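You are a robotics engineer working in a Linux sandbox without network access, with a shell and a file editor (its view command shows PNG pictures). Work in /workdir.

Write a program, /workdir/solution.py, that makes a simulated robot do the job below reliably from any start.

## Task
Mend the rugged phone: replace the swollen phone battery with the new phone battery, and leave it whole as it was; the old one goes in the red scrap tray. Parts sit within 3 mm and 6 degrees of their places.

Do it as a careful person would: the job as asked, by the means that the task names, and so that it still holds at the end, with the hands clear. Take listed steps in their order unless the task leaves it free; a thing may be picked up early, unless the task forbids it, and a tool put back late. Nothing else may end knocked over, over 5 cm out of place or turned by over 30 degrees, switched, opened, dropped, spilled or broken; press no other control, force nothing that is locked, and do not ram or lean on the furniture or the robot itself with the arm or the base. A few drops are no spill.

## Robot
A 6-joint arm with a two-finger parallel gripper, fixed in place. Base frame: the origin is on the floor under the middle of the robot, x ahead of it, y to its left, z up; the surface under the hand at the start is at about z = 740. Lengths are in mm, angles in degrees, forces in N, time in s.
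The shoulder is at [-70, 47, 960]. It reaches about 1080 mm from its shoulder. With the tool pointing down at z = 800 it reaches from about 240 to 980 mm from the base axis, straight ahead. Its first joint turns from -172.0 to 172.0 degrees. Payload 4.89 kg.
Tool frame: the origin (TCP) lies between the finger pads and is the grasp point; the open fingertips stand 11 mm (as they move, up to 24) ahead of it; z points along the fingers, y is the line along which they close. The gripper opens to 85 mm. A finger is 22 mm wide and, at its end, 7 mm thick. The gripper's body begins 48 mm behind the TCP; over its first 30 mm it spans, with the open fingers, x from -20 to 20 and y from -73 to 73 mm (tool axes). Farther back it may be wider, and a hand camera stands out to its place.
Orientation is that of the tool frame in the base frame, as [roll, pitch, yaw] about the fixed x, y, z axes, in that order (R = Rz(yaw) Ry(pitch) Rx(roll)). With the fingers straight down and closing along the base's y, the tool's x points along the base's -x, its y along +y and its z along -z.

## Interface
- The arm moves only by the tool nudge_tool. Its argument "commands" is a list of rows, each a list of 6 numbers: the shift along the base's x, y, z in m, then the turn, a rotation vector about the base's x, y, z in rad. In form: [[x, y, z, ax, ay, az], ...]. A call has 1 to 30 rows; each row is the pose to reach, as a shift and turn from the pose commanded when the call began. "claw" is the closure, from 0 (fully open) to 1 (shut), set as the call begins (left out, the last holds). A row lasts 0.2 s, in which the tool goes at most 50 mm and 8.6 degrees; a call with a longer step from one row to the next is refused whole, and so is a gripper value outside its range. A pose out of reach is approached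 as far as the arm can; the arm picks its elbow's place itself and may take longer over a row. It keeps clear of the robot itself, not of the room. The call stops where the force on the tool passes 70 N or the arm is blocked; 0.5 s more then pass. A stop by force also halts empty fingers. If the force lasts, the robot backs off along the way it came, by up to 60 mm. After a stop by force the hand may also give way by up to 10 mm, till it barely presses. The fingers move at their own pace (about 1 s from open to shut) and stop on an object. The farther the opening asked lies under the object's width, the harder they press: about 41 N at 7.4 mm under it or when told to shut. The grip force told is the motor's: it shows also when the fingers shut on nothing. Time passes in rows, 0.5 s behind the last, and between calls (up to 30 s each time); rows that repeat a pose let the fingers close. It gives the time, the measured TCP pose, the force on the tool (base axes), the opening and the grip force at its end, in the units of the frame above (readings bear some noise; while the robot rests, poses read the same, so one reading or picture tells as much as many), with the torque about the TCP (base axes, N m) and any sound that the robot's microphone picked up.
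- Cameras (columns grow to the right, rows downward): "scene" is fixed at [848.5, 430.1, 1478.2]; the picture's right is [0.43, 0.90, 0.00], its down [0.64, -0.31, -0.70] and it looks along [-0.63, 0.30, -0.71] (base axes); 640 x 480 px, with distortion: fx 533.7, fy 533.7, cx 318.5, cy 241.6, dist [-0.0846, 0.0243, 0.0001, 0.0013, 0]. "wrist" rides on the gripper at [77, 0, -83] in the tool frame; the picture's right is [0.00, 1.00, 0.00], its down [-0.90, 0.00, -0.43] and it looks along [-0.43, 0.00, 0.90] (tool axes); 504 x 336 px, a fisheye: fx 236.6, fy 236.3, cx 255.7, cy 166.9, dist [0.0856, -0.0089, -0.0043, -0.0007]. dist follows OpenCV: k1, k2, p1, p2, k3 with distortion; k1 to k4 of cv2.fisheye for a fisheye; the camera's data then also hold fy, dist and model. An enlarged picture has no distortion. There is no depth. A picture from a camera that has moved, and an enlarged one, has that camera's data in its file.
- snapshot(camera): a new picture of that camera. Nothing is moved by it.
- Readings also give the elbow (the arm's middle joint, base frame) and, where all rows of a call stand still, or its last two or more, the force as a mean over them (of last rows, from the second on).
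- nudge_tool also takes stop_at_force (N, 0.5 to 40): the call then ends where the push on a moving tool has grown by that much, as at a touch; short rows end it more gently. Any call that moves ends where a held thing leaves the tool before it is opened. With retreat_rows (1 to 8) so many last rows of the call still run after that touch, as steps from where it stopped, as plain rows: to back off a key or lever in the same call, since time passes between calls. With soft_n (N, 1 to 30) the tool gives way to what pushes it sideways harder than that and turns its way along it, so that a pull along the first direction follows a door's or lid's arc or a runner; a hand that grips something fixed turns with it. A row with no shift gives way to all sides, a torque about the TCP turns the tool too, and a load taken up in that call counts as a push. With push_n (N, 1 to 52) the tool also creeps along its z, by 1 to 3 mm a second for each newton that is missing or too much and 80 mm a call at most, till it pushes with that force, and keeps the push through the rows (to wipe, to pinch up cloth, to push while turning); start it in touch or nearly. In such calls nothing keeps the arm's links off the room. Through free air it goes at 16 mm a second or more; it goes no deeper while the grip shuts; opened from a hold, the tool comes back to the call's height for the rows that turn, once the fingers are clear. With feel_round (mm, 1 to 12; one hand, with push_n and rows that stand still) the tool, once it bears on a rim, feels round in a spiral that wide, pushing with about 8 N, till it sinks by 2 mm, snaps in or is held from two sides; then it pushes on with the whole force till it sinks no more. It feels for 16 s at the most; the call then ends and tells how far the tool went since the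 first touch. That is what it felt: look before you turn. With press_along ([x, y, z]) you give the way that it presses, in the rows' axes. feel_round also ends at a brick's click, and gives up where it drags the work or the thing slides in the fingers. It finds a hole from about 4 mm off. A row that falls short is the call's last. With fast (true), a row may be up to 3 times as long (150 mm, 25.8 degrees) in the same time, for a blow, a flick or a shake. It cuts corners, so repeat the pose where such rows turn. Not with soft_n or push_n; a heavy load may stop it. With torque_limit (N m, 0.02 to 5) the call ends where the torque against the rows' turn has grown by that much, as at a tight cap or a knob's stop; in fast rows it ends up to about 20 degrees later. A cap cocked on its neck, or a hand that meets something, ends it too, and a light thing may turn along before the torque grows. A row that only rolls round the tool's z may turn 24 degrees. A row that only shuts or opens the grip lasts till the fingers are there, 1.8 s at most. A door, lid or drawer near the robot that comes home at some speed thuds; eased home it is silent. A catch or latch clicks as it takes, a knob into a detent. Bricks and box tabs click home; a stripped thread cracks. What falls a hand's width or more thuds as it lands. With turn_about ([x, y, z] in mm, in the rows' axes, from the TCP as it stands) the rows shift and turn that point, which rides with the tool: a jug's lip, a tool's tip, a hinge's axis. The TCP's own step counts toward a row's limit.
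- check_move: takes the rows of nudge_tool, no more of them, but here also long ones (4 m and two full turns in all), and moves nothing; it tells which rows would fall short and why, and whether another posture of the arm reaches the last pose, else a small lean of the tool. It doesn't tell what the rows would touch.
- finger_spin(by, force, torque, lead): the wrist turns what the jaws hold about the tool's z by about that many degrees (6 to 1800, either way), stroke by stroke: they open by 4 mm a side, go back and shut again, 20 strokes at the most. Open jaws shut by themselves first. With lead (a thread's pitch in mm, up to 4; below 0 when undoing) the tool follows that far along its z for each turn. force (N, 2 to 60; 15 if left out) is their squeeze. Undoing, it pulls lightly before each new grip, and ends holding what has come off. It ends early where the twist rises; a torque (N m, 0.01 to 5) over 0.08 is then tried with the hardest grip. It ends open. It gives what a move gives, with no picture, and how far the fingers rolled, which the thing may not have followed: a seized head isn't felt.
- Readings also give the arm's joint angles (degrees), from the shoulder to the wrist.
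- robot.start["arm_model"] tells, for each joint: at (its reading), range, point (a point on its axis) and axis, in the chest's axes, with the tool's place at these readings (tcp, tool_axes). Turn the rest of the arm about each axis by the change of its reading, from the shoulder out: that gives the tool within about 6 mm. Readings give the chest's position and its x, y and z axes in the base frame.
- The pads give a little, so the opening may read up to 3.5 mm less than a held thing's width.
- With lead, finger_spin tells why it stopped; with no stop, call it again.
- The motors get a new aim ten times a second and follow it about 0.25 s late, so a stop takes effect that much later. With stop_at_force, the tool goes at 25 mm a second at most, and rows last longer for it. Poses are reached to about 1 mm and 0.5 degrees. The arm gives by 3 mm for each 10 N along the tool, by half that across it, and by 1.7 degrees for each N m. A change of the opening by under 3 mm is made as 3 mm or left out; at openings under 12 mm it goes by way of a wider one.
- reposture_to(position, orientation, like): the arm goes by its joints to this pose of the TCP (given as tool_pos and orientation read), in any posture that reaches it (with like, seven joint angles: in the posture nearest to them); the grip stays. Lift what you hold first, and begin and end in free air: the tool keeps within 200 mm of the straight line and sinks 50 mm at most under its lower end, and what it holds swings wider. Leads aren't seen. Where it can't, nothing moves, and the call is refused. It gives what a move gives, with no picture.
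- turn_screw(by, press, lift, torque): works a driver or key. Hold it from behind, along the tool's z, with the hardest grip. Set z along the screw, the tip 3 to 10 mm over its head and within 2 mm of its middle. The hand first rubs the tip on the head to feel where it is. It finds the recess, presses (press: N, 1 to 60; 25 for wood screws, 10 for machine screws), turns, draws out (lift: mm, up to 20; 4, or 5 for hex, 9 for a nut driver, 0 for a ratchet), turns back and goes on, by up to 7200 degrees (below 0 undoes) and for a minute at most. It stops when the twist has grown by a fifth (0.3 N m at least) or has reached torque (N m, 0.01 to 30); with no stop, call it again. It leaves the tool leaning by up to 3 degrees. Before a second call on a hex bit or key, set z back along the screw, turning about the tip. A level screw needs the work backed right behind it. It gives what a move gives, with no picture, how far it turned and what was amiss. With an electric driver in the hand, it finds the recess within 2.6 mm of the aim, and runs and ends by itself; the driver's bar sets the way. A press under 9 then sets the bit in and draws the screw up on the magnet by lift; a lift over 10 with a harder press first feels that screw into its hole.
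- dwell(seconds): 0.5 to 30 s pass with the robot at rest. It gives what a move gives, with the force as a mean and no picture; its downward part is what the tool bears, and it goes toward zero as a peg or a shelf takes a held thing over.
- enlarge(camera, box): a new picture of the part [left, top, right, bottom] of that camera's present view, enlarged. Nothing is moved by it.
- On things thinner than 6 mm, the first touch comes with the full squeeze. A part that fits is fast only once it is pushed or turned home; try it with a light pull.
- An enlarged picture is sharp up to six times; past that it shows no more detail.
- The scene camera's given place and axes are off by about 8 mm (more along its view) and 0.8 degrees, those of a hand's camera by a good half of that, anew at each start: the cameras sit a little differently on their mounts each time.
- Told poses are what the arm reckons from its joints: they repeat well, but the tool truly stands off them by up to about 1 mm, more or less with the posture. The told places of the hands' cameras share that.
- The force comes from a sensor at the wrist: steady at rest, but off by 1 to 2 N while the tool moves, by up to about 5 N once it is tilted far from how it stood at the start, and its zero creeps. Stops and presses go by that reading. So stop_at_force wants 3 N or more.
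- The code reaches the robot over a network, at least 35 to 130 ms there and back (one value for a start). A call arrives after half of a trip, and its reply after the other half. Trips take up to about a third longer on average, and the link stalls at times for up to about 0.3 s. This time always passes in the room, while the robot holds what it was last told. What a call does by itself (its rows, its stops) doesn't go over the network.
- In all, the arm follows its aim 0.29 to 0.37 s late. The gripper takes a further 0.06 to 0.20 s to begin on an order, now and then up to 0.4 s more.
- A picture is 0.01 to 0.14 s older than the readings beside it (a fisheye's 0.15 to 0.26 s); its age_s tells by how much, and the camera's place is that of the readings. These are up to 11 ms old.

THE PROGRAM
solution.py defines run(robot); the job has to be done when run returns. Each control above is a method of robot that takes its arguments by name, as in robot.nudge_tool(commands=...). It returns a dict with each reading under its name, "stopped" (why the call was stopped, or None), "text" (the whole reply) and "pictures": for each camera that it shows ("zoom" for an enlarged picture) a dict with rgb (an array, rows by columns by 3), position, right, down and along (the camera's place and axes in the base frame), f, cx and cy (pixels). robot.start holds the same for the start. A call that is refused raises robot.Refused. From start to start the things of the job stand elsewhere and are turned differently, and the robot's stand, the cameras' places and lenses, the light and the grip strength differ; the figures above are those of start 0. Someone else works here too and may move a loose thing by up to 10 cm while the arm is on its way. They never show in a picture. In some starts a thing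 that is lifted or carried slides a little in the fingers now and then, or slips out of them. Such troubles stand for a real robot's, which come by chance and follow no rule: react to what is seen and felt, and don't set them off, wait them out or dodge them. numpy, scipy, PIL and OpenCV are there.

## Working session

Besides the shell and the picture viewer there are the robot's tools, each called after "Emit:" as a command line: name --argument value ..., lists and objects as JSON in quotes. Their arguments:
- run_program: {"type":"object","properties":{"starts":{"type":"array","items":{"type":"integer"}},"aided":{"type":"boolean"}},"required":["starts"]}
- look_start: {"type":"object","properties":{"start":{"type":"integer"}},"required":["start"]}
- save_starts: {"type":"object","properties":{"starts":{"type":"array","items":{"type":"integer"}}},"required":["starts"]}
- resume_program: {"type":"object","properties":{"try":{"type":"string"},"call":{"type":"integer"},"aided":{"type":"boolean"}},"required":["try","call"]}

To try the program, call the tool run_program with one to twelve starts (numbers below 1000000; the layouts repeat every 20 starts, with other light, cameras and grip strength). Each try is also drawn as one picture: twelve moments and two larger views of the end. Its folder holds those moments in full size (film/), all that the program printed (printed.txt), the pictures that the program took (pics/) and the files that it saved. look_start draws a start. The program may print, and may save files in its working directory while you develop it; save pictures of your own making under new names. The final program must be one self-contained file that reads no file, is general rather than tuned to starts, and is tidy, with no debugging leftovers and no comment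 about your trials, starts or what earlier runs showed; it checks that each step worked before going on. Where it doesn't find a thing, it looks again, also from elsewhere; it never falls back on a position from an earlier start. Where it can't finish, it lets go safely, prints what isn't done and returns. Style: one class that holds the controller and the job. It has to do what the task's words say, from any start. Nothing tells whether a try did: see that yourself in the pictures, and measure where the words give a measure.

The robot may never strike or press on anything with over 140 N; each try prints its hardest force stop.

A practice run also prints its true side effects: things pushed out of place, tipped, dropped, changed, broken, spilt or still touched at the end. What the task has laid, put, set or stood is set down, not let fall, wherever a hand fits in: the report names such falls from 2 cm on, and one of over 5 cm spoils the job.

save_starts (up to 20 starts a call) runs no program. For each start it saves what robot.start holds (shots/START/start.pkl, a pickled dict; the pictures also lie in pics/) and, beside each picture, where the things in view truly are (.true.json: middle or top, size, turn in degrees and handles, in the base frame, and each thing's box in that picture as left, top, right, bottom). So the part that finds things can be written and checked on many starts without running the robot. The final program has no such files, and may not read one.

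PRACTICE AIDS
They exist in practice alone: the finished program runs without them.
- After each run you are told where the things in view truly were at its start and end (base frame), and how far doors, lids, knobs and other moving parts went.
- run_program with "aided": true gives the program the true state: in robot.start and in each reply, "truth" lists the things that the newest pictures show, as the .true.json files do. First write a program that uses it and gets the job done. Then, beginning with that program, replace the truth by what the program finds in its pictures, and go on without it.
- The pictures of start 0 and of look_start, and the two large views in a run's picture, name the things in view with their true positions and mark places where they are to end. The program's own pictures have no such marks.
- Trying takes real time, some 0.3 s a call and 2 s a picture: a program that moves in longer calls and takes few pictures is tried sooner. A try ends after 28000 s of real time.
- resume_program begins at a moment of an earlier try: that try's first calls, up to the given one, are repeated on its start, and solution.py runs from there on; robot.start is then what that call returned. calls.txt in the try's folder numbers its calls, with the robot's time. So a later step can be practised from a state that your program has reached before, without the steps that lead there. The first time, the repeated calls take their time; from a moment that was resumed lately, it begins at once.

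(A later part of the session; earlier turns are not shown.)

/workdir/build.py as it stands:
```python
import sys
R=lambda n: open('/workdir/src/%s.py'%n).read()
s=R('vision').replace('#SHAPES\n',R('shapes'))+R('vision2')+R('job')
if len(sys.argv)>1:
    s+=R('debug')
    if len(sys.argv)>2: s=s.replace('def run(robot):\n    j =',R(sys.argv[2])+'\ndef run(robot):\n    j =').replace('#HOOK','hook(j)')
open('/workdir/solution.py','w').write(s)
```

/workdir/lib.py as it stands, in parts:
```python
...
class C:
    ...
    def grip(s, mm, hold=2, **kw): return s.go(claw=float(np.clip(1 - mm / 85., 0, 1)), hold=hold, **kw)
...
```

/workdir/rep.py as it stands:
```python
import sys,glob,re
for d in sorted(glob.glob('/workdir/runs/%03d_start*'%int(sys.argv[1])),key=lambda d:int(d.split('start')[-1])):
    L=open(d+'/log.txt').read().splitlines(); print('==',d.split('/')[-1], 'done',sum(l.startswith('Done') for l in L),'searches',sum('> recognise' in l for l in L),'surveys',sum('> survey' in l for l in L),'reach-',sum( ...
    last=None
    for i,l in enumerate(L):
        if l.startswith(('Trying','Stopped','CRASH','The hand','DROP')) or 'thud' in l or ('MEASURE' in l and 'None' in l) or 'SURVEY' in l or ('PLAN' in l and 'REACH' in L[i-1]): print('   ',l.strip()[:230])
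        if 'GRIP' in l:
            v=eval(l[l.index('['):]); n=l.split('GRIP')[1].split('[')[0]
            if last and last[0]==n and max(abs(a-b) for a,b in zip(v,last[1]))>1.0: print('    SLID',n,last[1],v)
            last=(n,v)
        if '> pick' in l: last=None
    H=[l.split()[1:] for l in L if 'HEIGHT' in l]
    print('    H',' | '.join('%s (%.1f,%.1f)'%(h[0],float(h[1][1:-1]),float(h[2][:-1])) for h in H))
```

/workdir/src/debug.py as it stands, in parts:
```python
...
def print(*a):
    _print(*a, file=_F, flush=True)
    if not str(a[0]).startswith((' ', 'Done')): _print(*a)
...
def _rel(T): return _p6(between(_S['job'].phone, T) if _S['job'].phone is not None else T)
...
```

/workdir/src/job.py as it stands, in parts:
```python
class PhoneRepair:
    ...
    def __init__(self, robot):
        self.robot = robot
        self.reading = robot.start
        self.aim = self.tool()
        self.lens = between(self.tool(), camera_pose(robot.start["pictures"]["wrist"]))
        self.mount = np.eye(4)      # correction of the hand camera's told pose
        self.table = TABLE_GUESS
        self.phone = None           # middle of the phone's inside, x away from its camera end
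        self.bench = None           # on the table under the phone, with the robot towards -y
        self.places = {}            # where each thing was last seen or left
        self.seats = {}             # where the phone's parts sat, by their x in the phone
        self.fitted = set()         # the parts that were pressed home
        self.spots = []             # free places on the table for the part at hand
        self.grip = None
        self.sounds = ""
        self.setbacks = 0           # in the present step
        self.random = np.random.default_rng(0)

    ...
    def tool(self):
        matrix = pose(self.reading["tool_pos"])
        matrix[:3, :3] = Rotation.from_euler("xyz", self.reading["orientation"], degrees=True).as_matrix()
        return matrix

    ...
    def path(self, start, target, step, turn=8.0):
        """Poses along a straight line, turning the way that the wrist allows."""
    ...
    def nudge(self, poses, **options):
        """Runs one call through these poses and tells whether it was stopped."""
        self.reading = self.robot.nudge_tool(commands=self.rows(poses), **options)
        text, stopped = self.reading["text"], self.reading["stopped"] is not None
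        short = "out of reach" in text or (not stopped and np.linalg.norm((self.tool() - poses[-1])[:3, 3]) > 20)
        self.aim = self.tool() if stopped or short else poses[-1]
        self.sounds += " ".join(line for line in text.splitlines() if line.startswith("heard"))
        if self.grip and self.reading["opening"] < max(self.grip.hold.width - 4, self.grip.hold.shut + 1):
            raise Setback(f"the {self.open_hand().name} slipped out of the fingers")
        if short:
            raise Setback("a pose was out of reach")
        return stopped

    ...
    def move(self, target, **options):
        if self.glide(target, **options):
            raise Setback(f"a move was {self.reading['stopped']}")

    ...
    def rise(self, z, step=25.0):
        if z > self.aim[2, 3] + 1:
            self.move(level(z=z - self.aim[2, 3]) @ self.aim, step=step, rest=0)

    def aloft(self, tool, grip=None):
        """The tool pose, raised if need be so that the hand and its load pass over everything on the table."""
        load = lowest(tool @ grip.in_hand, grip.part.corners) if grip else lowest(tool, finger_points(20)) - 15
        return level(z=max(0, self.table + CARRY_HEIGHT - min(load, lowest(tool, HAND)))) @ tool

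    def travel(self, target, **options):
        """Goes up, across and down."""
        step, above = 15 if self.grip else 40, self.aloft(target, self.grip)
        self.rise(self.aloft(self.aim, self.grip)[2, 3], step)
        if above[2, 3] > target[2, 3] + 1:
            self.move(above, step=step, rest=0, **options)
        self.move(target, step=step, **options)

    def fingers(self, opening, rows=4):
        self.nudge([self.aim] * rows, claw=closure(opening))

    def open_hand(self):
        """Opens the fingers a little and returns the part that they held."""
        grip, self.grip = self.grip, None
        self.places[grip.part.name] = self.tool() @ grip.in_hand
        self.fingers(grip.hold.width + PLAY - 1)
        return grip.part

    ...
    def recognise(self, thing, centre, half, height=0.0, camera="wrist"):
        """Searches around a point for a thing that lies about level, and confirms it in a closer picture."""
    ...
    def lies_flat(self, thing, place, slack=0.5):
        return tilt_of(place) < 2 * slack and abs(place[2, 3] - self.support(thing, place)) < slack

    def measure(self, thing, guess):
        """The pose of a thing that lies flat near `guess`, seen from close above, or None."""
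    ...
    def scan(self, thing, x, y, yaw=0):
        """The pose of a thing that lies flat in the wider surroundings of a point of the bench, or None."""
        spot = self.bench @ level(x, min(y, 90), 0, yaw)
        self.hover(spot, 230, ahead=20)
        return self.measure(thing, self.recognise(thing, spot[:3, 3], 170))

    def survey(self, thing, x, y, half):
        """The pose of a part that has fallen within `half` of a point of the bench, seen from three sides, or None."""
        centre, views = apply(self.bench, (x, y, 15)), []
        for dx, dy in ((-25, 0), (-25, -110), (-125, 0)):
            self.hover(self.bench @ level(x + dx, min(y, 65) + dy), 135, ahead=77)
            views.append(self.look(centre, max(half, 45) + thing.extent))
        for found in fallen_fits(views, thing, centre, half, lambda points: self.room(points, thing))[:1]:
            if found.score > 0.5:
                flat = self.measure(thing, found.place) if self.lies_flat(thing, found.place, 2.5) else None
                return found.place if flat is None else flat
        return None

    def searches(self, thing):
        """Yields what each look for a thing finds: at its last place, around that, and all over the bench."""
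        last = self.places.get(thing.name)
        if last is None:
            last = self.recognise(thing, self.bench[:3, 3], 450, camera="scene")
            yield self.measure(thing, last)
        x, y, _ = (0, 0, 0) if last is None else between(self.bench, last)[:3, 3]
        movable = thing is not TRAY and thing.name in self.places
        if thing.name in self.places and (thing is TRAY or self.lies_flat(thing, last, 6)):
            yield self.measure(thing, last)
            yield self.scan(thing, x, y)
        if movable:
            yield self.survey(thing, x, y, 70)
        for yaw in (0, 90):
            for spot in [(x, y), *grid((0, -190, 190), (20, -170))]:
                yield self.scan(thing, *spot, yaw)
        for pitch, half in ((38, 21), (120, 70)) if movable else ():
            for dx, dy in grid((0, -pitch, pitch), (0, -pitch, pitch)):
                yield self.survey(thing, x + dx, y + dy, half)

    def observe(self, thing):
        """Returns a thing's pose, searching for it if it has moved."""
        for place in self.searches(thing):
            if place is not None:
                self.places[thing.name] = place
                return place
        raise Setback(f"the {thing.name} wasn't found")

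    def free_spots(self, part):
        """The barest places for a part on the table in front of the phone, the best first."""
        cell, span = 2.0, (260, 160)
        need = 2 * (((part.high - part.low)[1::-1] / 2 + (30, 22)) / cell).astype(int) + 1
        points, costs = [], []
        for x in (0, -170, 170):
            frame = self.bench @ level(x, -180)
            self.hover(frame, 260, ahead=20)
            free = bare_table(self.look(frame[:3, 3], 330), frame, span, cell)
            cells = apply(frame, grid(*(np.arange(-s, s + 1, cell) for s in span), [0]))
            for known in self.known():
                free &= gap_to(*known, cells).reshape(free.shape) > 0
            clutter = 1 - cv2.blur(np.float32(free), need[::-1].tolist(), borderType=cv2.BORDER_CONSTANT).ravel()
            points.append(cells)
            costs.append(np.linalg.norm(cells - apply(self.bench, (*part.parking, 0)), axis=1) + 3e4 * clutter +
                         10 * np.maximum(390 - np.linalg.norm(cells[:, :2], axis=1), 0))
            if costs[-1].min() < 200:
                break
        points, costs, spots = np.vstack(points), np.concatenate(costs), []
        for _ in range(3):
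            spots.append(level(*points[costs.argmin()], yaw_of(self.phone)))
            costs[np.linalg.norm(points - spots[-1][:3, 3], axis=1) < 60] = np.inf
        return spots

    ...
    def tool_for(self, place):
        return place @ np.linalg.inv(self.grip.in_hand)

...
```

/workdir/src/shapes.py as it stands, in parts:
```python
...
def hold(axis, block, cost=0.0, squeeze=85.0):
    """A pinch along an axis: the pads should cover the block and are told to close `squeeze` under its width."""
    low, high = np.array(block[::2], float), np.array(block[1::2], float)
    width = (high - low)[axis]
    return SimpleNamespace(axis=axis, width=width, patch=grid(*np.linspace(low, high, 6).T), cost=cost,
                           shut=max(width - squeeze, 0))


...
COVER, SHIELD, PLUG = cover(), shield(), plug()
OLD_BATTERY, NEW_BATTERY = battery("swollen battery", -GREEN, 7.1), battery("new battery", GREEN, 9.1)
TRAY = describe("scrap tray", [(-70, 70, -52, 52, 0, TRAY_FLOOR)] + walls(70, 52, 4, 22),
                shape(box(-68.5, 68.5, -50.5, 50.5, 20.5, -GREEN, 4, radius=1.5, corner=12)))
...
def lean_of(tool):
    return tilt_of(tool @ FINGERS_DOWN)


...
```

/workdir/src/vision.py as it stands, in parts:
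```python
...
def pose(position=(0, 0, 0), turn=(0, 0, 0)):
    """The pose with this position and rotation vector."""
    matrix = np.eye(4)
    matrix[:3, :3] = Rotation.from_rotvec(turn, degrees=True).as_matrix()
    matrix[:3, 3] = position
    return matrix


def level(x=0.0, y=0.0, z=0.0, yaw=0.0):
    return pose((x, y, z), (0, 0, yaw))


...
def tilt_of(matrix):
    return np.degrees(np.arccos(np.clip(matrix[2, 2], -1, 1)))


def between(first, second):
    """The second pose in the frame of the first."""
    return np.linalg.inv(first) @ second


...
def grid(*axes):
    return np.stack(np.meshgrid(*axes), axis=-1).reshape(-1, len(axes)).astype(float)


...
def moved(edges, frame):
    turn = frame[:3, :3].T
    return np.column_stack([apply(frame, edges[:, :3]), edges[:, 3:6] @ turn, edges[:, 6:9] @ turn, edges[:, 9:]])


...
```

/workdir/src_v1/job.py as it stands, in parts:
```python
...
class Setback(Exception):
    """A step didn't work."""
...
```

```bash
cd /workdir; python3 - <<'E'
p='src/job.py'; s=open(p).read()
old=s[s.index("    def searches(self"):s.index("    def free_spots")]
new='''    def searches(self, thing):
        """Yields what each look for a thing finds: at its last place, around that, and all over the bench."""
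        known = thing.name in self.places
        last = self.places[thing.name] if known else self.recognise(thing, self.bench[:3, 3], 450, camera="scene")
        x, y, _ = (0, 0, 0) if last is None else between(self.bench, last)[:3, 3]
        may_have_fallen = known and thing is not TRAY
        if known and thing.name not in self.fallen and self.lies_flat(thing, last, 7):
            yield self.measure(thing, last)
            yield self.scan(thing, x, y)
        if may_have_fallen:
            yield self.survey(thing, x, y, 70)
        for yaw in (0, 90):
            for spot in [(x, y), *grid((0, -190, 190), (20, -170))]:
                yield self.scan(thing, *spot, yaw)
        for pitch, half in ((38, 21), (120, 70)) if may_have_fallen else ():
            for dx, dy in grid((0, -pitch, pitch), (0, -pitch, pitch)):
                yield self.survey(thing, x + dx, y + dy, half)

    def observe(self, thing):
        """Returns a thing's pose, searching for it if it has moved."""
        for place in self.searches(thing):
            if place is not None:
                self.places[thing.name] = place
                self.fallen.discard(thing.name)
                return place
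        raise Setback(f"the {thing.name} wasn't found")

'''
s=s.replace(old,new)
s=s.replace('''        self.fitted = set()  ''','''        self.fallen = set()         # the parts that have slipped and not been seen since
        self.fitted = set()  ''')
s=s.replace('''            raise Setback(f"the {self.open_hand().name} slipped''','''            self.fallen.add(self.grip.part.name)
            raise Setback(f"the {self.open_hand().name} slipped''')
s=s.replace("if self.lies_flat(thing, found.place, 2.5) else None","if self.lies_flat(thing, found.place, 1.3) else None")
s=s.replace("return tilt_of(place) < 2 * slack and abs","return tilt_of(place) < min(2 * slack, 6) and abs")
open(p,'w').write(s)
E
cat > src/inject.py <<'E'
def hook(j):
    rng=np.random.default_rng(int(abs(j.robot.start['pictures']['scene']['position'][0])*1000)+SEED)
    todo={SHIELD.name:[1,1],PLUG.name:[1,1],OLD_BATTERY.name:[1],NEW_BATTERY.name:[1],COVER.name:[0,1]}
    phase={}; travel=j.travel
    def t(target,**o):
        g=j.grip
        if g and np.linalg.norm((target-j.aim)[:2,3])>60 and lean_of(target)<3 and lean_of(j.aim)<3:
            n=g.part.name; k=int(len(j.fitted)>0 and g.part.snaps)
            if todo[n][k] and rng.random()<(.9 if g.part in (SHIELD,PLUG) else .6):
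                todo[n][k]=0
                j.rise(j.aloft(j.aim,g)[2,3],15); P=j.path(j.aim,j.aloft(target,g),15); P=P[:max(1,min(20,int(rng.random()*len(P))))]
                j.nudge(P); print('DROP',n,_rel(j.tool()@g.in_hand))
                if g.part in (SHIELD,PLUG) and rng.random()<.4:
                    j.move(level(z=14)@j.aim); j.move(j.tool_for(j.tool()@g.in_hand@pose(turn=(0,rng.uniform(30,50)*(1 if g.in_hand[0,0]<0 else -1),0))))
                j.grip=None; j.fingers(g.hold.width+10); j.grip=g; j.fingers(0,rows=8)
        return travel(target,**o)
    j.travel=t
SEED=0
E
python3 build.py d inject
```

```text
(no output)
```

Emit:
run_program --starts '[0,3,4,5,6,7]' --aided true

```text
start 0: the program ran to its end; ended at 1481 s after 739 calls; force stops 0; side effects: none; picture: runs/019_start0/film.png
truly, at the start (base frame, mm): new phone battery middle [57.0, 694.0, 744.0], turned 50.0 degrees; phone back cover middle [310.0, 695.0, 776.0], turned 0.0 degrees; red scrap tray top [535.0, 710.0, 744.0], turned 0.0 degrees
truly, at the end (base frame, mm): phone back cover middle [310.0, 695.0, 776.0], turned 0.0 degrees; swollen phone battery middle [535.0, 710.0, 748.0], turned 0.0 degrees; red scrap tray top [535.0, 710.0, 744.0], turned 0.0 degrees; scrap tray middle [535.0, 710.0, 751.0], turned 0.0 degrees; speed controller middle [735.0, 670.0, 744.0], turned 0.0 degrees; flight controller middle [735.0, 760.0, 744.0], turned 0.0 degrees; leaflet middle [441.0, 948.0, 873.0], turned -2.0 degrees; drone camera middle [735.0, 833.0, 752.0], turned 0.0 degrees; motor arm middle [856.0, 720.0, 757.0], turned 178.0 degrees; motor arm middle [856.0, 662.0, 757.0], turned -178.0 degrees; motor arm middle [856.0, 785.0,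 757.0], turned -179.0 degrees; motor arm middle [856.0, 845.0, 757.0], turned 179.0 degrees
DROP connector shield [-25.88, -106.44, 19.1, 0.1, -0.0, -0.03]
Trying again: the connector shield slipped out of the fingers.
DROP battery connector [-24.71, -57.3, 18.9, 0.1, -0.0, -0.03]
Trying again: the battery connector slipped out of the fingers.
Trying again: the fingers didn't close on the battery connector.
Trying again: the swollen battery slipped out of the fingers.
DROP battery connector [-25.79, -66.3, 19.32, -0.0, -0.06, 0.26]
Trying again: the battery connector slipped out of the fingers.
Trying again: the fingers didn't close on the battery connector.
Trying again: the fingers didn't close on the battery connector.
DROP connector shield [-50.43, -66.96, 18.79, 0.0, -0.01, 0.35]
Trying again: the connector shield slipped out of the fingers.
DROP back cover [0.0, -189.38, 18.89, -0.1, -0.09, 5.19]
Trying again: the back cover slipped out of the fingers.

start 3: the program ran to its end; ended at 587 s after 238 calls; force stops 0; side effects: none; picture: runs/019_start3/film.png
truly, at the start (base frame, mm): new phone battery middle [-6.0, 434.0, 744.0], turned -150.0 degrees; phone back cover middle [210.0, 545.0, 776.0], turned 0.0 degrees; red scrap tray top [435.0, 560.0, 744.0], turned 0.0 degrees; scrap tray middle [435.0, 560.0, 751.0], turned 0.0 degrees; speed controller middle [635.0, 520.0, 744.0], turned 0.0 degrees; motor arm middle [756.0, 512.0, 757.0], turned -178.0 degrees
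truly, at the end (base frame, mm): new phone battery middle [-6.0, 434.0, 744.0], turned -150.0 degrees; battery connector middle [191.0, 545.0, 767.0], turned 0.0 degrees; connector shield middle [116.0, 463.0, 746.0], turned 177.0 degrees; phone back cover middle [215.0, 324.0, 753.0], turned 0.0 degrees; swollen phone battery middle [233.0, 545.0, 766.0], turned 0.0 degrees; red scrap tray top [435.0, 560.0, 744.0], turned 0.0 degrees; leaflet middle [86.0, 789.0, 873.0], turned 16.0 degrees; scrap tray middle [435.0, 560.0, 751.0], turned 0.0 degrees
DROP connector shield [-86.05, -88.92, 19.1, -0.0, 0.0, -0.05]
Trying again: the connector shield slipped out of the fingers.
Trying again: the fingers didn't close on the connector shield.
Trying again: the fingers didn't close on the connector shield.
Trying again: the fingers didn't close on the connector shield.
Trying again: the fingers didn't close on the connector shield.
Trying again: the fingers didn't close on the connector shield.
Trying again: the fingers didn't close on the connector shield.
Trying again: the fingers didn't close on the connector shield.
Trying again: the fingers didn't close on the connector shield.
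Trying again: the fingers didn't close on the connector shield.
Trying again: the fingers didn't close on the connector shield.
Trying again: the fingers didn't close on the connector shield.
Stopped: a step kept failing. Not done: take off the connector shield; unplug the battery connector; put the swollen battery in the scrap tray; put in the new battery; plug in the battery connector; fit the connector shield; fit the back cover; see that the swollen battery is still in the tray.

start 4: the program ran to its end; ended at 948 s after 555 calls; force stops 0; side effects: none; picture: runs/019_start4/film.png
truly, at the start (base frame, mm): new phone battery middle [25.0, 783.0, 744.0], turned -123.0 degrees; phone back cover middle [210.0, 695.0, 776.0], turned 0.0 degrees; red scrap tray top [435.0, 710.0, 744.0], turned 0.0 degrees; scrap tray middle [435.0, 710.0, 751.0], turned 0.0 degrees
truly, at the end (base frame, mm): phone back cover middle [210.0, 695.0, 776.0], turned 0.0 degrees; swollen phone battery middle [435.0, 710.0, 748.0], turned 0.0 degrees; red scrap tray top [435.0, 710.0, 744.0], turned 0.0 degrees; scrap tray middle [435.0, 710.0, 751.0], turned 0.0 degrees; speed controller middle [635.0, 670.0, 744.0], turned 0.0 degrees; flight controller middle [635.0, 760.0, 744.0], turned 0.0 degrees; drone camera middle [635.0, 832.0, 752.0], turned 0.0 degrees; leaflet middle [318.0, 989.0, 873.0], turned 7.0 degrees; motor arm middle [756.0, 720.0, 757.0], turned 178.0 degrees; motor arm middle [756.0, 661.0, 757.0], turned -178.0 degrees; motor arm middle [756.0, 785.0, 757.0], turned -179.0 degrees; motor arm middle [756.0, 845.0, 757.0], turned 179.0 degrees
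DROP battery connector [-9.76, -38.77, 19.1, 0.2, -0.0, -0.07]
Trying again: the battery connector slipped out of the fingers.
DROP new battery [-2.96, 10.88, 18.48, 0.1, 0.04, -15.72]
Trying again: the new battery slipped out of the fingers.
DROP battery connector [-7.49, -35.08, 19.41, 0.3, -0.05, 54.96]
Trying again: the battery connector slipped out of the fingers.
Trying again: the fingers didn't close on the battery connector.
DROP connector shield [-22.55, -12.58, 18.47, -0.2, 0.1, 0.17]
Trying again: the connector shield slipped out of the fingers.

start 5: the program ran to its end; ended at 824 s after 453 calls; force stops 0; side effects: none; picture: runs/019_start5/film.png
truly, at the start (base frame, mm): new phone battery middle [75.0, 488.0, 744.0], turned -52.0 degrees; phone back cover middle [360.0, 545.0, 776.0], turned 0.0 degrees; red scrap tray top [585.0, 560.0, 744.0], turned 0.0 degrees; leaflet middle [275.0, 773.0, 873.0], turned -13.0 degrees; scrap tray middle [585.0, 560.0, 751.0], turned 0.0 degrees
truly, at the end (base frame, mm): phone back cover middle [360.0, 545.0, 776.0], turned 0.0 degrees; swollen phone battery middle [585.0, 560.0, 748.0], turned 0.0 degrees; red scrap tray top [585.0, 560.0, 744.0], turned 0.0 degrees; scrap tray middle [585.0, 560.0, 751.0], turned 0.0 degrees; speed controller middle [785.0, 520.0, 744.0], turned 0.0 degrees; flight controller middle [785.0, 610.0, 744.0], turned 0.0 degrees; drone camera middle [785.0, 682.0, 752.0], turned 0.0 degrees; motor arm middle [906.0, 570.0, 757.0], turned 178.0 degrees; motor arm middle [906.0, 511.0, 757.0], turned -178.0 degrees; motor arm middle [906.0, 634.0, 757.0], turned -179.0 degrees; motor arm middle [906.0, 695.0, 757.0], turned 179.0 degrees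; leaflet middle [275.0, 773.0, 873.0], turned -13.0 degrees
DROP connector shield [-23.66, -66.77, 18.6, -0.0, 0.0, -0.06]
Trying again: the connector shield slipped out of the fingers.
DROP battery connector [-21.79, -99.91, 19.3, -0.2, -0.1, 0.01]
Trying again: the battery connector slipped out of the fingers.
DROP new battery [-152.72, -32.86, 18.96, 0.19, -0.3, -30.12]
Trying again: the new battery slipped out of the fingers.
DROP battery connector [-28.42, -95.3, 19.01, 0.1, 0.16, 99.41]
Trying again: the battery connector slipped out of the fingers.
DROP connector shield [-46.62, -63.96, 18.98, 0.01, 0.04, 0.14]
Trying again: the connector shield slipped out of the fingers.
DROP back cover [-0.46, -58.48, 18.95, -0.0, 0.12, -0.01]
Trying again: the back cover slipped out of the fingers.

start 6: the program ran to its end; ended at 775 s after 426 calls; force stops 0; side effects: none; picture: runs/019_start6/film.png
truly, at the start (base frame, mm): new phone battery middle [416.0, 485.0, 744.0], turned -16.0 degrees; phone back cover middle [605.0, 308.0, 776.0], turned -45.0 degrees; red scrap tray top [774.0, 159.0, 744.0], turned -45.0 degrees
truly, at the end (base frame, mm): phone back cover middle [605.0, 308.0, 776.0], turned -45.0 degrees; swollen phone battery middle [774.0, 160.0, 748.0], turned -45.0 degrees; red scrap tray top [774.0, 159.0, 744.0], turned -45.0 degrees; scrap tray middle [774.0, 159.0, 751.0], turned -45.0 degrees; speed controller middle [887.0, -11.0, 744.0], turned -45.0 degrees; flight controller middle [951.0, 53.0, 744.0], turned -45.0 degrees; drone camera middle [1002.0, 104.0, 752.0], turned -45.0 degrees; motor arm middle [1008.0, -60.0, 757.0], turned 133.0 degrees; motor arm middle [967.0, -102.0, 757.0], turned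 137.0 degrees; motor arm middle [1054.0, -15.0, 757.0], turned 136.0 degrees; motor arm middle [1097.0, 28.0, 757.0], turned 134.0 degrees; leaflet middle [839.0, 517.0, 873.0], turned -42.0 degrees
DROP connector shield [-22.05, -39.81, 19.6, 0.1, -0.0, -0.07]
Trying again: the connector shield slipped out of the fingers.
DROP battery connector [-9.93, -99.94, 19.3, 0.1, 0.0, 0.07]
Trying again: the battery connector slipped out of the fingers.
DROP battery connector [-14.57, -35.6, 19.22, -0.0, 0.12, 55.1]
Trying again: the battery connector slipped out of the fingers.
DROP connector shield [-52.35, -102.79, 18.68, 0.01, 0.04, -0.77]
Trying again: the connector shield slipped out of the fingers.

start 7: the program ran to its end; ended at 831 s after 428 calls; force stops 0; side effects: none; picture: runs/019_start7/film.png
truly, at the start (base frame, mm): new phone battery middle [591.0, 89.0, 744.0], turned -72.0 degrees; phone back cover middle [545.0, -210.0, 776.0], turned -90.0 degrees; red scrap tray top [560.0, -435.0, 744.0], turned -90.0 degrees
truly, at the end (base frame, mm): phone back cover middle [545.0, -210.0, 776.0], turned -90.0 degrees; swollen phone battery middle [560.0, -434.0, 748.0], turned -90.0 degrees; red scrap tray top [560.0, -435.0, 744.0], turned -90.0 degrees; scrap tray middle [560.0, -435.0, 751.0], turned -90.0 degrees; speed controller middle [520.0, -635.0, 744.0], turned -90.0 degrees; flight controller middle [610.0, -635.0, 744.0], turned -90.0 degrees; drone camera middle [683.0, -635.0, 752.0], turned -90.0 degrees; motor arm middle [571.0, -755.0, 757.0], turned 88.0 degrees; leaflet middle [786.0, -220.0, 873.0], turned -88.0 degrees; motor arm middle [512.0, -756.0, 757.0], turned 92.0 degrees; motor arm middle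 [635.0, -755.0, 757.0], turned 91.0 degrees; motor arm middle [695.0, -755.0, 757.0], turned 89.0 degrees
DROP connector shield [-5.49, -39.42, 19.5, -0.0, 0.0, -0.18]
Trying again: the connector shield slipped out of the fingers.
Trying again: the fingers didn't close on the connector shield.
DROP battery connector [-31.96, -86.98, 19.0, 0.0, 0.0, -0.05]
Trying again: the battery connector slipped out of the fingers.
DROP battery connector [-40.73, -38.08, 19.02, 0.3, 0.03, 0.96]
Trying again: the battery connector slipped out of the fingers.
DROP back cover [5.7, -133.67, 19.27, -0.1, 0.04, 0.07]
Trying again: the back cover slipped out of the fingers.
```

```bash
cd /workdir; python3 rep.py 19 | grep -v "slipped\|DROP" | sed 's/battery connector/plug/; s/connector shield/shield/' | cut -c1-200
```

```text
== 019_start0 done 10 searches 34 surveys 26 reach- 18 ['t1481']
    SURVEY shield None
    MEASURE shield None
    MEASURE shield None
    MEASURE shield None
    MEASURE shield None
    MEASURE shield None
    MEASURE shield None
    MEASURE shield None
    MEASURE shield None
    MEASURE shield None
    MEASURE shield None
    MEASURE shield None
    MEASURE shield None
    MEASURE shield None
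    MEASURE shield None
    SURVEY shield [-23.03, -102.96, -19.74, -0.02, 47.89, 3.93]
    PLAN 1s shield axis 1 grasp [-12.85, -102.25, 2.5, -0.02, 36.67, 3.93] room 2.1 goal [-83.65, -122.0, 0.48, 0.0, -11.22, -0.0] part [-74.0, -122.0, -22.0, 0.0, 0.0, 0.0]
    SURVEY plug [-3.95, 12.13, 16.73, 110.6, 20.7, -87.25]
    PLAN 2s plug axis 2 grasp [-15.91, 16.98, 37.52, -19.45, 8.65, 82.14] room 2.2 goal [-5.46, -96.94, 15.47, -19.45, 8.65, -1.49] part [-8.95, -109.37, -5.32, 110.6, 20.7, -170.87]
    Trying again: the fingers didn't close on the plug.
    SURVEY plug None
    MEASURE plug None
    MEASURE plug None
    MEASURE plug None
    MEASURE plug None
    MEASURE plug None
    MEASURE plug None
    MEASURE plug None
    MEASURE plug None
    MEASURE plug None
    MEASURE plug None
    MEASURE plug None
    MEASURE plug None
    MEASURE plug None
    MEASURE plug None
    SURVEY plug None
    SURVEY plug None
    SURVEY plug None
    SURVEY plug None
    SURVEY plug None
    SURVEY plug None
    SURVEY plug None
    SURVEY plug None
    SURVEY plug None
    SURVEY plug None
    SURVEY plug None
    SURVEY plug None
    SURVEY plug [-25.25, -157.8, -15.44, -148.67, -88.92, -167.95]
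    PLAN 1s plug axis 1 grasp [-37.6, -169.16, 7.1, -0.63, -27.5, 43.67] room 2.2 goal [-4.5, -108.0, 2.34, 0.0, 47.42, 0.0] part [-21.9, -108.0, -19.72, 0.0, -16.0, -0.0]
    SURVEY plug [-24.06, -107.04, -22.0, 0.0, 0.0, 0.27]
    SURVEY swollen battery [39.36, 1.51, 1.75, 1.33, -4.16, -0.18]
    PLAN 1s swollen battery axis 0 grasp [38.01, 1.44, 20.28, -4.16, 0.0, 89.82] room 1.3 goal [224.81, 15.66, 0.58, 0.0, 1.33, 90.01] part [224.81, 15.3, -18.0, -0.0, 0.0, 0.01]
    SLID  new battery  [-0.12, 0.44, -23.43, -0.11, 0.14, -0.07] [-0.06, 0.42, -28.14, -0.11, 0.24, -0.07]
    SURVEY plug [-73.27, -71.36, -12.3, -179.07, -1.4, -163.41]
    PLAN 1s plug axis 0 grasp [-80.05, -73.51, 3.78, 1.4, 0.0, 106.59] room 1.5 goal [-15.5, -114.05, 3.77, 1.4, 0.0, 90.0] part [-8.39, -113.92, -12.31, -179.07, -1.4, 180.0]
    Trying again: the fingers didn't close on the plug.
    SURVEY plug [-76.13, -72.08, -12.87, -179.68, -1.2, -163.7]
    PLAN 1s plug axis 0 grasp [-83.0, -74.13, 3.18, 1.2, 0.0, 106.3] room 1.0 goal [-15.57, -114.02, 3.63, 1.2, 0.0, 90.0] part [-8.4, -113.97, -12.43, -179.68, -1.2, 180.0]
    Trying again: the fingers didn't close on the plug.
    SURVEY plug [-78.82, -72.94, -12.37, -178.98, -1.37, -163.14]
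    PLAN 1s plug axis 1 grasp [-82.85, -73.79, 7.61, -1.15, -27.5, 17.42] room -1.5 goal [8.48, -114.0, 2.73, 0.0, 45.13, 0.0] part [-9.37, -114.0, -7.16, 180.0, -74.0, -180.0]
    SURVEY plug [-8.93, -115.89, -15.41, -138.51, -87.27, 137.69]
    PLAN 1s plug axis 1 grasp [-29.42, -114.93, 5.04, 2.59, 45.8, -179.0] room 1.8 goal [-25.01, -114.0, 4.48, 0.0, -30.21, -0.0] part [-10.1, -114.0, -20.35, -0.0, -16.0, -180.0]
    SURVEY plug [-9.65, -113.89, -22.0, 0.0, 0.0, 178.55]
    SURVEY shield [-50.14, -67.3, -14.92, 14.07, 0.53, 1.99]
    PLAN 2s shield axis 0 grasp [-49.49, -78.83, 12.79, 0.59, -27.5, 91.72] room 2.2 goal [10.0, -130.46, 7.68, 0.0, -13.43, 90.0] part [10.0, -126.0, -22.0, 0.0, 0.0, 0.0]
    SURVEY back cover [0.21, -191.34, -22.0, 0.0, 0.0, 5.28]
    H -0.14 (-0.1,0.7) | 1.43 (0.1,0.1) | 0.77 (0.1,0.0) | 0.63 (0.1,0.2)
== 019_start3 done 2 searches 2 surveys 11 reach- 0 ['t586']
    SURVEY shield [-60.11, -82.76, -10.36, 179.45, -0.41, 173.22]
    PLAN 1s shield axis 0 grasp [-60.01, -82.66, 2.35, 0.41, 0.0, 83.22] room 0.5 goal [120.13, -119.95, 3.07, 0.41, 0.0, 90.0] part [120.04, -120.06, -9.64, 179.45, -0.41, 180.0]
    Trying again: the fingers didn't close on the shield.
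    SURVEY shield [-69.86, -82.51, -9.96, 179.74, -0.09, 172.98]
    PLAN 1s shield axis 0 grasp [-69.83, -82.47, 2.75, 0.09, 0.0, 82.98] room 1.0 goal [-125.97, -119.98, 2.86, 0.09, 0.0, 90.0] part [-125.99, -120.03, -9.85, 179.74, -0.09, 180.0]
    Trying again: the fingers didn't close on the shield.
    SURVEY shield [-67.3, -82.58, -9.4, 179.56, -0.42, 172.73]
    PLAN 1s shield axis 0 grasp [-67.19, -82.51, 3.31, 0.42, 0.0, 82.73] room 1.4 goal [-121.86, -119.96, 3.02, 0.42, 0.0, 90.0] part [-121.96, -120.05, -9.69, 179.56, -0.42, 180.0]
    Trying again: the fingers didn't close on the shield.
    SURVEY shield [-72.68, -82.06, -10.04, 179.64, -0.25, 173.39]
    PLAN 1s shield axis 0 grasp [-72.62, -82.0, 2.67, 0.25, 0.0, 83.39] room 0.9 goal [-127.92, -119.97, 2.94, 0.25, 0.0, 90.0] part [-127.97, -120.04, -9.77, 179.64, -0.25, 180.0]
    Trying again: the fingers didn't close on the shield.
    SURVEY shield [-70.7, -82.17, -9.54, 179.75, -0.52, 173.27]
    PLAN 1s shield axis 0 grasp [-70.58, -82.13, 3.17, 0.52, -0.0, 83.27] room 1.2 goal [-125.83, -119.98, 2.95, 0.52, 0.0, 90.0] part [-125.95, -120.03, -9.76, 179.75, -0.52, -180.0]
    Trying again: the fingers didn't close on the shield.
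    SURVEY shield [-73.63, -82.28, -9.38, 179.88, -0.44, 172.89]
    PLAN 1s shield axis 0 grasp [-73.53, -82.26, 3.33, 0.44, 0.0, 82.89] room 1.4 goal [-129.86, -119.99, 2.87, 0.44, -0.0, 90.0] part [-129.95, -120.01, -9.84, 179.88, -0.44, 180.0]
    Trying again: the fingers didn't close on the shield.
    SURVEY shield [-73.55, -82.37, -9.32, 179.66, -0.73, 172.96]
    PLAN 1s shield axis 0 grasp [-73.39, -82.32, 3.38, 0.73, 0.0, 82.96] room 1.4 goal [-127.76, -121.97, 3.04, 0.73, 0.0, 90.0] part [-127.92, -122.04, -9.67, 179.66, -0.73, 180.0]
    Trying again: the fingers didn't close on the shield.
    SURVEY shield [-78.3, -82.25, -9.52, 179.63, -0.51, 173.09]
    PLAN 1s shield axis 0 grasp [-78.15, -82.02, 3.53, 0.51, -9.17, 83.0] room 0.2 goal [118.17, -119.8, 3.37, 0.51, -9.17, 89.96] part [118.05, -120.04, -9.67, 179.63, -0.51, -179.96]
    Trying again: the fingers didn't close on the shield.
    SURVEY shield [-80.3, -82.27, -9.86, 179.57, -0.33, 175.55]
    PLAN 1s shield axis 0 grasp [-80.22, -82.19, 2.85, 0.33, 0.0, 85.55] room 1.0 goal [110.11, -119.96, 3.0, 0.33, 0.0, 90.0] part [110.03, -120.05, -9.71, 179.57, -0.33, 180.0]
    Trying again: the fingers didn't close on the shield.
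    SURVEY shield [-85.52, -81.71, -10.21, 179.8, -0.2, 176.12]
    PLAN 1s shield axis 0 grasp [-85.47, -81.68, 2.5, 0.2, 0.0, 86.12] room 0.7 goal [118.07, -119.98, 2.86, 0.2, 0.0, 90.0] part [118.02, -120.02, -9.85, 179.8, -0.2, 180.0]
    Trying again: the fingers didn't close on the shield.
    SURVEY shield [-92.26, -82.2, -9.78, 179.81, -0.22, 177.26]
    PLAN 1s shield axis 0 grasp [-92.21, -82.16, 2.93, 0.22, 0.0, 87.26] room 1.1 goal [120.07, -119.98, 2.85, 0.22, 0.0, 90.0] part [120.02, -120.02, -9.86, 179.81, -0.22, 180.0]
    Trying again: the fingers didn't close on the shield.
    Stopped: a step kept failing. Not done: take off the shield; unplug the plug; put the swollen battery in the scrap tray; put in the new battery; plug in the battery connector; fit the connector sh
    H 
== 019_start4 done 10 searches 21 surveys 9 reach- 2 ['t948']
    SURVEY plug [-34.33, -26.69, 10.62, 166.2, -2.3, 94.94]
    PLAN 1s plug axis 1 grasp [-39.47, -18.85, 29.08, -13.79, 0.0, 94.37] room 1.0 goal [32.52, -110.41, 7.96, -13.79, -0.0, 0.0] part [24.31, -114.94, -10.49, 166.2, -2.3, 0.56]
    SURVEY plug [25.23, -117.21, -13.73, 179.68, -3.23, 0.14]
    PLAN 1s plug axis 1 grasp [37.15, -117.09, 3.74, -0.46, 45.83, -0.21] room 1.0 goal [12.8, -116.0, 4.4, 0.0, -24.94, -0.0] part [25.37, -116.0, -12.61, -180.0, -74.0, -0.0]
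    SURVEY plug [23.3, -116.42, -17.0, 37.83, -89.24, 139.19]
    PLAN 1s plug axis 1 grasp [43.35, -117.3, 3.37, -0.81, 55.0, -3.64] room 2.2 goal [24.11, -116.0, 4.71, 0.0, -18.4, -0.0] part [37.9, -116.0, -20.35, -0.0, -16.0, -180.0]
    SURVEY plug [37.38, -116.03, -22.0, 0.0, 0.0, -179.33]
    SURVEY new battery [0.77, 8.23, 2.16, 2.15, 2.77, -8.02]
    PLAN 1s new battery axis 0 grasp [1.58, 8.0, 19.22, 2.77, 0.0, 81.98] room 1.4 goal [-108.0, -115.47, -4.93, 0.0, 2.15, 90.0] part [-108.0, -116.0, -22.0, -0.0, 0.0, -0.0]
    SURVEY plug [-0.65, -33.06, 3.68, 3.84, -1.97, 56.66]
    PLAN 2s plug axis 1 grasp [0.96, -34.32, 34.11, 3.84, 0.0, 56.8] room 1.9 goal [25.38, -116.0, 8.48, 0.0, 1.97, 0.0] part [24.5, -116.0, -22.0, 0.0, 0.0, -0.0]
    Trying again: the fingers didn't close on the plug.
    MEASURE plug None
    MEASURE plug None
    SURVEY plug [-8.74, -32.92, 3.2, 2.24, -4.93, 47.87]
    PLAN 1s plug axis 1 grasp [-13.58, -39.9, 30.67, 2.23, -0.0, 48.07] room 2.2 goal [18.46, -116.0, 6.1, 0.0, 4.93, 0.0] part [24.5, -116.0, -22.0, 0.0, 0.0, -0.0]
    SURVEY shield None
    MEASURE shield None
    MEASURE shield None
    MEASURE shield None
    MEASURE shield None
    MEASURE shield None
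    MEASURE shield None
    MEASURE shield None
    MEASURE shield None
    MEASURE shield None
    MEASURE shield None
    MEASURE shield None
    MEASURE shield None
    MEASURE shield None
    MEASURE shield None
    SURVEY shield [-13.91, -13.75, 7.04, 8.47, 2.85, -12.52]
    PLAN 2s shield axis 1 grasp [-19.07, -15.88, 28.8, 8.57, -9.07, -14.3] room 2.1 goal [-31.65, -120.0, -0.26, 0.0, -12.05, -0.0] part [-26.0, -120.0, -22.0, 0.0, 0.0, 0.0]
    H -0.09 (0.2,0.1) | 1.38 (0.1,0.1) | 1.44 (-0.4,0.2) | 0.90 (-0.2,0.2)
== 019_start5 done 10 searches 6 surveys 8 reach- 0 ['t824']
    SURVEY shield [-27.26, -42.02, -8.42, 27.04, -7.11, 28.46]
    PLAN 1s shield axis 1 grasp [-23.91, -53.85, 14.93, 26.81, 0.0, 32.08] room 1.6 goal [-71.79, -128.0, 4.39, 0.0, 7.97, 0.0] part [-72.0, -128.0, -22.0, 0.0, 0.0, -0.0]
    SURVEY plug [-27.39, -132.56, -22.0, 0.0, 0.0, 137.82]
    SURVEY new battery [-157.57, -34.62, -22.0, 0.0, 0.0, -32.38]
    SURVEY plug [3.52, -171.43, -12.88, -179.58, -2.32, 57.96]
    PLAN 1s plug axis 1 grasp [9.9, -161.46, 4.59, 0.6, 45.83, 58.41] room 1.8 goal [4.51, -102.0, 4.39, 0.0, -25.85, -0.0] part [17.37, -102.0, -12.34, -180.0, -74.0, -0.0]
    SURVEY plug [14.88, -101.91, -16.51, 132.51, -89.01, 46.28]
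    PLAN 2s plug axis 1 grasp [35.39, -102.07, 4.07, -1.05, 45.83, -1.96] room 1.2 goal [15.47, -102.0, 4.87, 0.0, -28.84, -0.0] part [29.9, -102.0, -20.35, -0.0, -16.0, -180.0]
    SURVEY plug [30.82, -101.94, -22.0, 0.0, 0.0, -179.57]
    SURVEY shield [-54.81, -58.01, -7.72, 26.62, -14.25, 26.98]
    PLAN 1s shield axis 1 grasp [-49.08, -68.21, 16.47, 26.03, 8.25, 38.02] room 2.1 goal [20.41, -122.0, 4.1, 0.0, 25.02, 0.0] part [14.0, -122.0, -22.0, 0.0, 0.0, -0.0]
    SURVEY back cover [4.38, -55.76, -4.82, 29.67, 0.05, -2.19]
    PLAN 2s back cover axis 1 grasp [3.62, -75.85, 30.47, 29.67, 0.0, -2.21] room 1.5 goal [-0.02, -236.0, 18.61, 0.0, -0.05, -0.0] part [0.0, -236.0, -22.0, 0.0, 0.0, 0.0]
    H -0.03 (0.0,-0.1) | 0.64 (-0.2,-0.1) | 0.70 (0.4,-0.0) | 0.63 (0.2,0.1)
== 019_start6 done 10 searches 6 surveys 6 reach- 3 ['t775']
    SURVEY shield [-6.48, -44.49, -6.16, 34.57, -1.44, 13.1]
    PLAN 1s shield axis 0 grasp [-2.89, -62.76, 19.51, -1.8, -36.65, 104.17] room 1.7 goal [-60.0, -128.76, 9.7, 0.0, -2.1, 90.0] part [-60.0, -128.0, -22.0, -0.0, 0.0, 0.0]
    SURVEY plug [-46.57, -94.1, -21.0, 0.04, -15.34, -117.5]
    PLAN 1s plug axis 1 grasp [-44.32, -89.74, 6.03, -0.04, 9.17, 62.51] room 2.2 goal [13.08, -116.0, 5.37, 0.0, -6.18, -0.0] part [15.5, -116.0, -22.0, -0.0, 0.0, -180.0]
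    SURVEY plug [-45.43, -77.78, -12.92, 179.67, -1.24, -90.07]
    PLAN 2s plug axis 1 grasp [-45.34, -89.53, 4.55, -0.48, 45.83, -90.42] room 1.8 goal [-19.83, -130.0, 4.38, 0.0, -26.93, -0.0] part [-6.63, -130.0, -12.02, -180.0, -74.0, -0.0]
    SURVEY plug [-8.26, -129.47, -16.55, 163.27, -88.87, 16.68]
    PLAN 2s plug axis 1 grasp [10.58, -129.38, 2.82, -0.57, 55.0, -0.5] room 1.9 goal [-7.96, -130.0, 4.32, 0.0, -20.08, -0.0] part [5.9, -130.0, -18.87, -0.0, -16.0, -180.0]
    SURVEY plug [5.63, -130.49, -22.0, 0.0, 0.0, 179.8]
    MEASURE shield None
    SURVEY shield [-54.31, -99.47, -22.51, -0.06, 1.01, -42.87]
    PLAN 1s shield axis 1 grasp [-56.04, -97.83, -0.39, -0.06, -0.0, -42.87] room 2.0 goal [15.23, -122.0, 0.07, 0.0, -1.01, -0.0] part [18.0, -122.0, -22.0, 0.0, 0.0, 0.0]
    H -0.01 (0.1,0.2) | 1.32 (0.0,0.3) | 1.27 (-0.3,-0.1) | 1.03 (0.2,-0.5)
== 019_start7 done 10 searches 6 surveys 9 reach- 2 ['t831']
    SURVEY shield [16.77, -88.83, -9.68, 179.86, -0.16, 47.06]
    PLAN 1s shield axis 1 grasp [15.06, -90.63, -0.11, -0.14, -0.0, 47.06] room 2.1 goal [-112.5, -127.96, -0.33, -0.14, -0.0, 0.0] part [-110.02, -127.99, -9.9, 179.86, -0.16, 0.0]
    Trying again: the fingers didn't close on the shield.
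    SURVEY shield [-51.83, -134.4, -9.41, -179.83, -0.56, 46.62]
    PLAN 1s shield axis 1 grasp [-45.61, -127.87, 1.35, 0.3, 55.0, 46.87] room 2.1 goal [-134.35, -120.0, 0.78, 0.0, -32.47, -0.0] part [-124.0, -120.0, -8.7, -180.0, -88.04, -0.0]
    SURVEY shield [-129.24, -120.32, -10.72, -5.94, -82.62, -174.05]
    PLAN 1s shield axis 1 grasp [-110.69, -120.45, 0.48, 1.33, 54.99, 1.15] room 1.7 goal [-124.73, -120.0, 0.24, 0.0, -19.66, -0.0] part [-118.84, -120.0, -20.61, -0.0, -8.0, -180.0]
    SURVEY shield [-116.27, -119.85, -22.0, 0.0, 0.0, 179.72]
    SURVEY plug [-59.0, -89.06, -22.0, 0.0, 0.0, 2.44]
    SURVEY plug [-35.64, -74.62, -12.61, 179.32, -1.44, -29.59]
    PLAN 1s plug axis 1 grasp [-25.19, -80.32, 5.01, 0.76, -27.5, 150.04] room 0.4 goal [-4.12, -132.0, 2.99, 0.0, 45.06, 0.0] part [-17.37, -132.0, -13.64, 180.0, -74.0, -180.0]
    SURVEY plug [-14.42, -132.67, -15.91, -165.57, -88.55, 165.8]
    PLAN 3s plug axis 1 grasp [-31.43, -132.6, 6.81, -0.45, -36.67, 0.5] room 2.2 goal [-12.2, -132.0, 3.6, 0.0, 38.73, 0.0] part [-29.9, -132.0, -18.59, 0.0, -16.0, -0.0]
    SURVEY plug [-31.02, -131.49, -22.0, 0.0, 0.0, -0.26]
    SURVEY back cover [5.17, -138.3, -22.0, 0.0, 0.0, 1.16]
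    H -0.23 (0.4,0.1) | 1.08 (0.0,0.1) | 0.85 (0.5,0.1) | 1.24 (0.2,-0.1)
```

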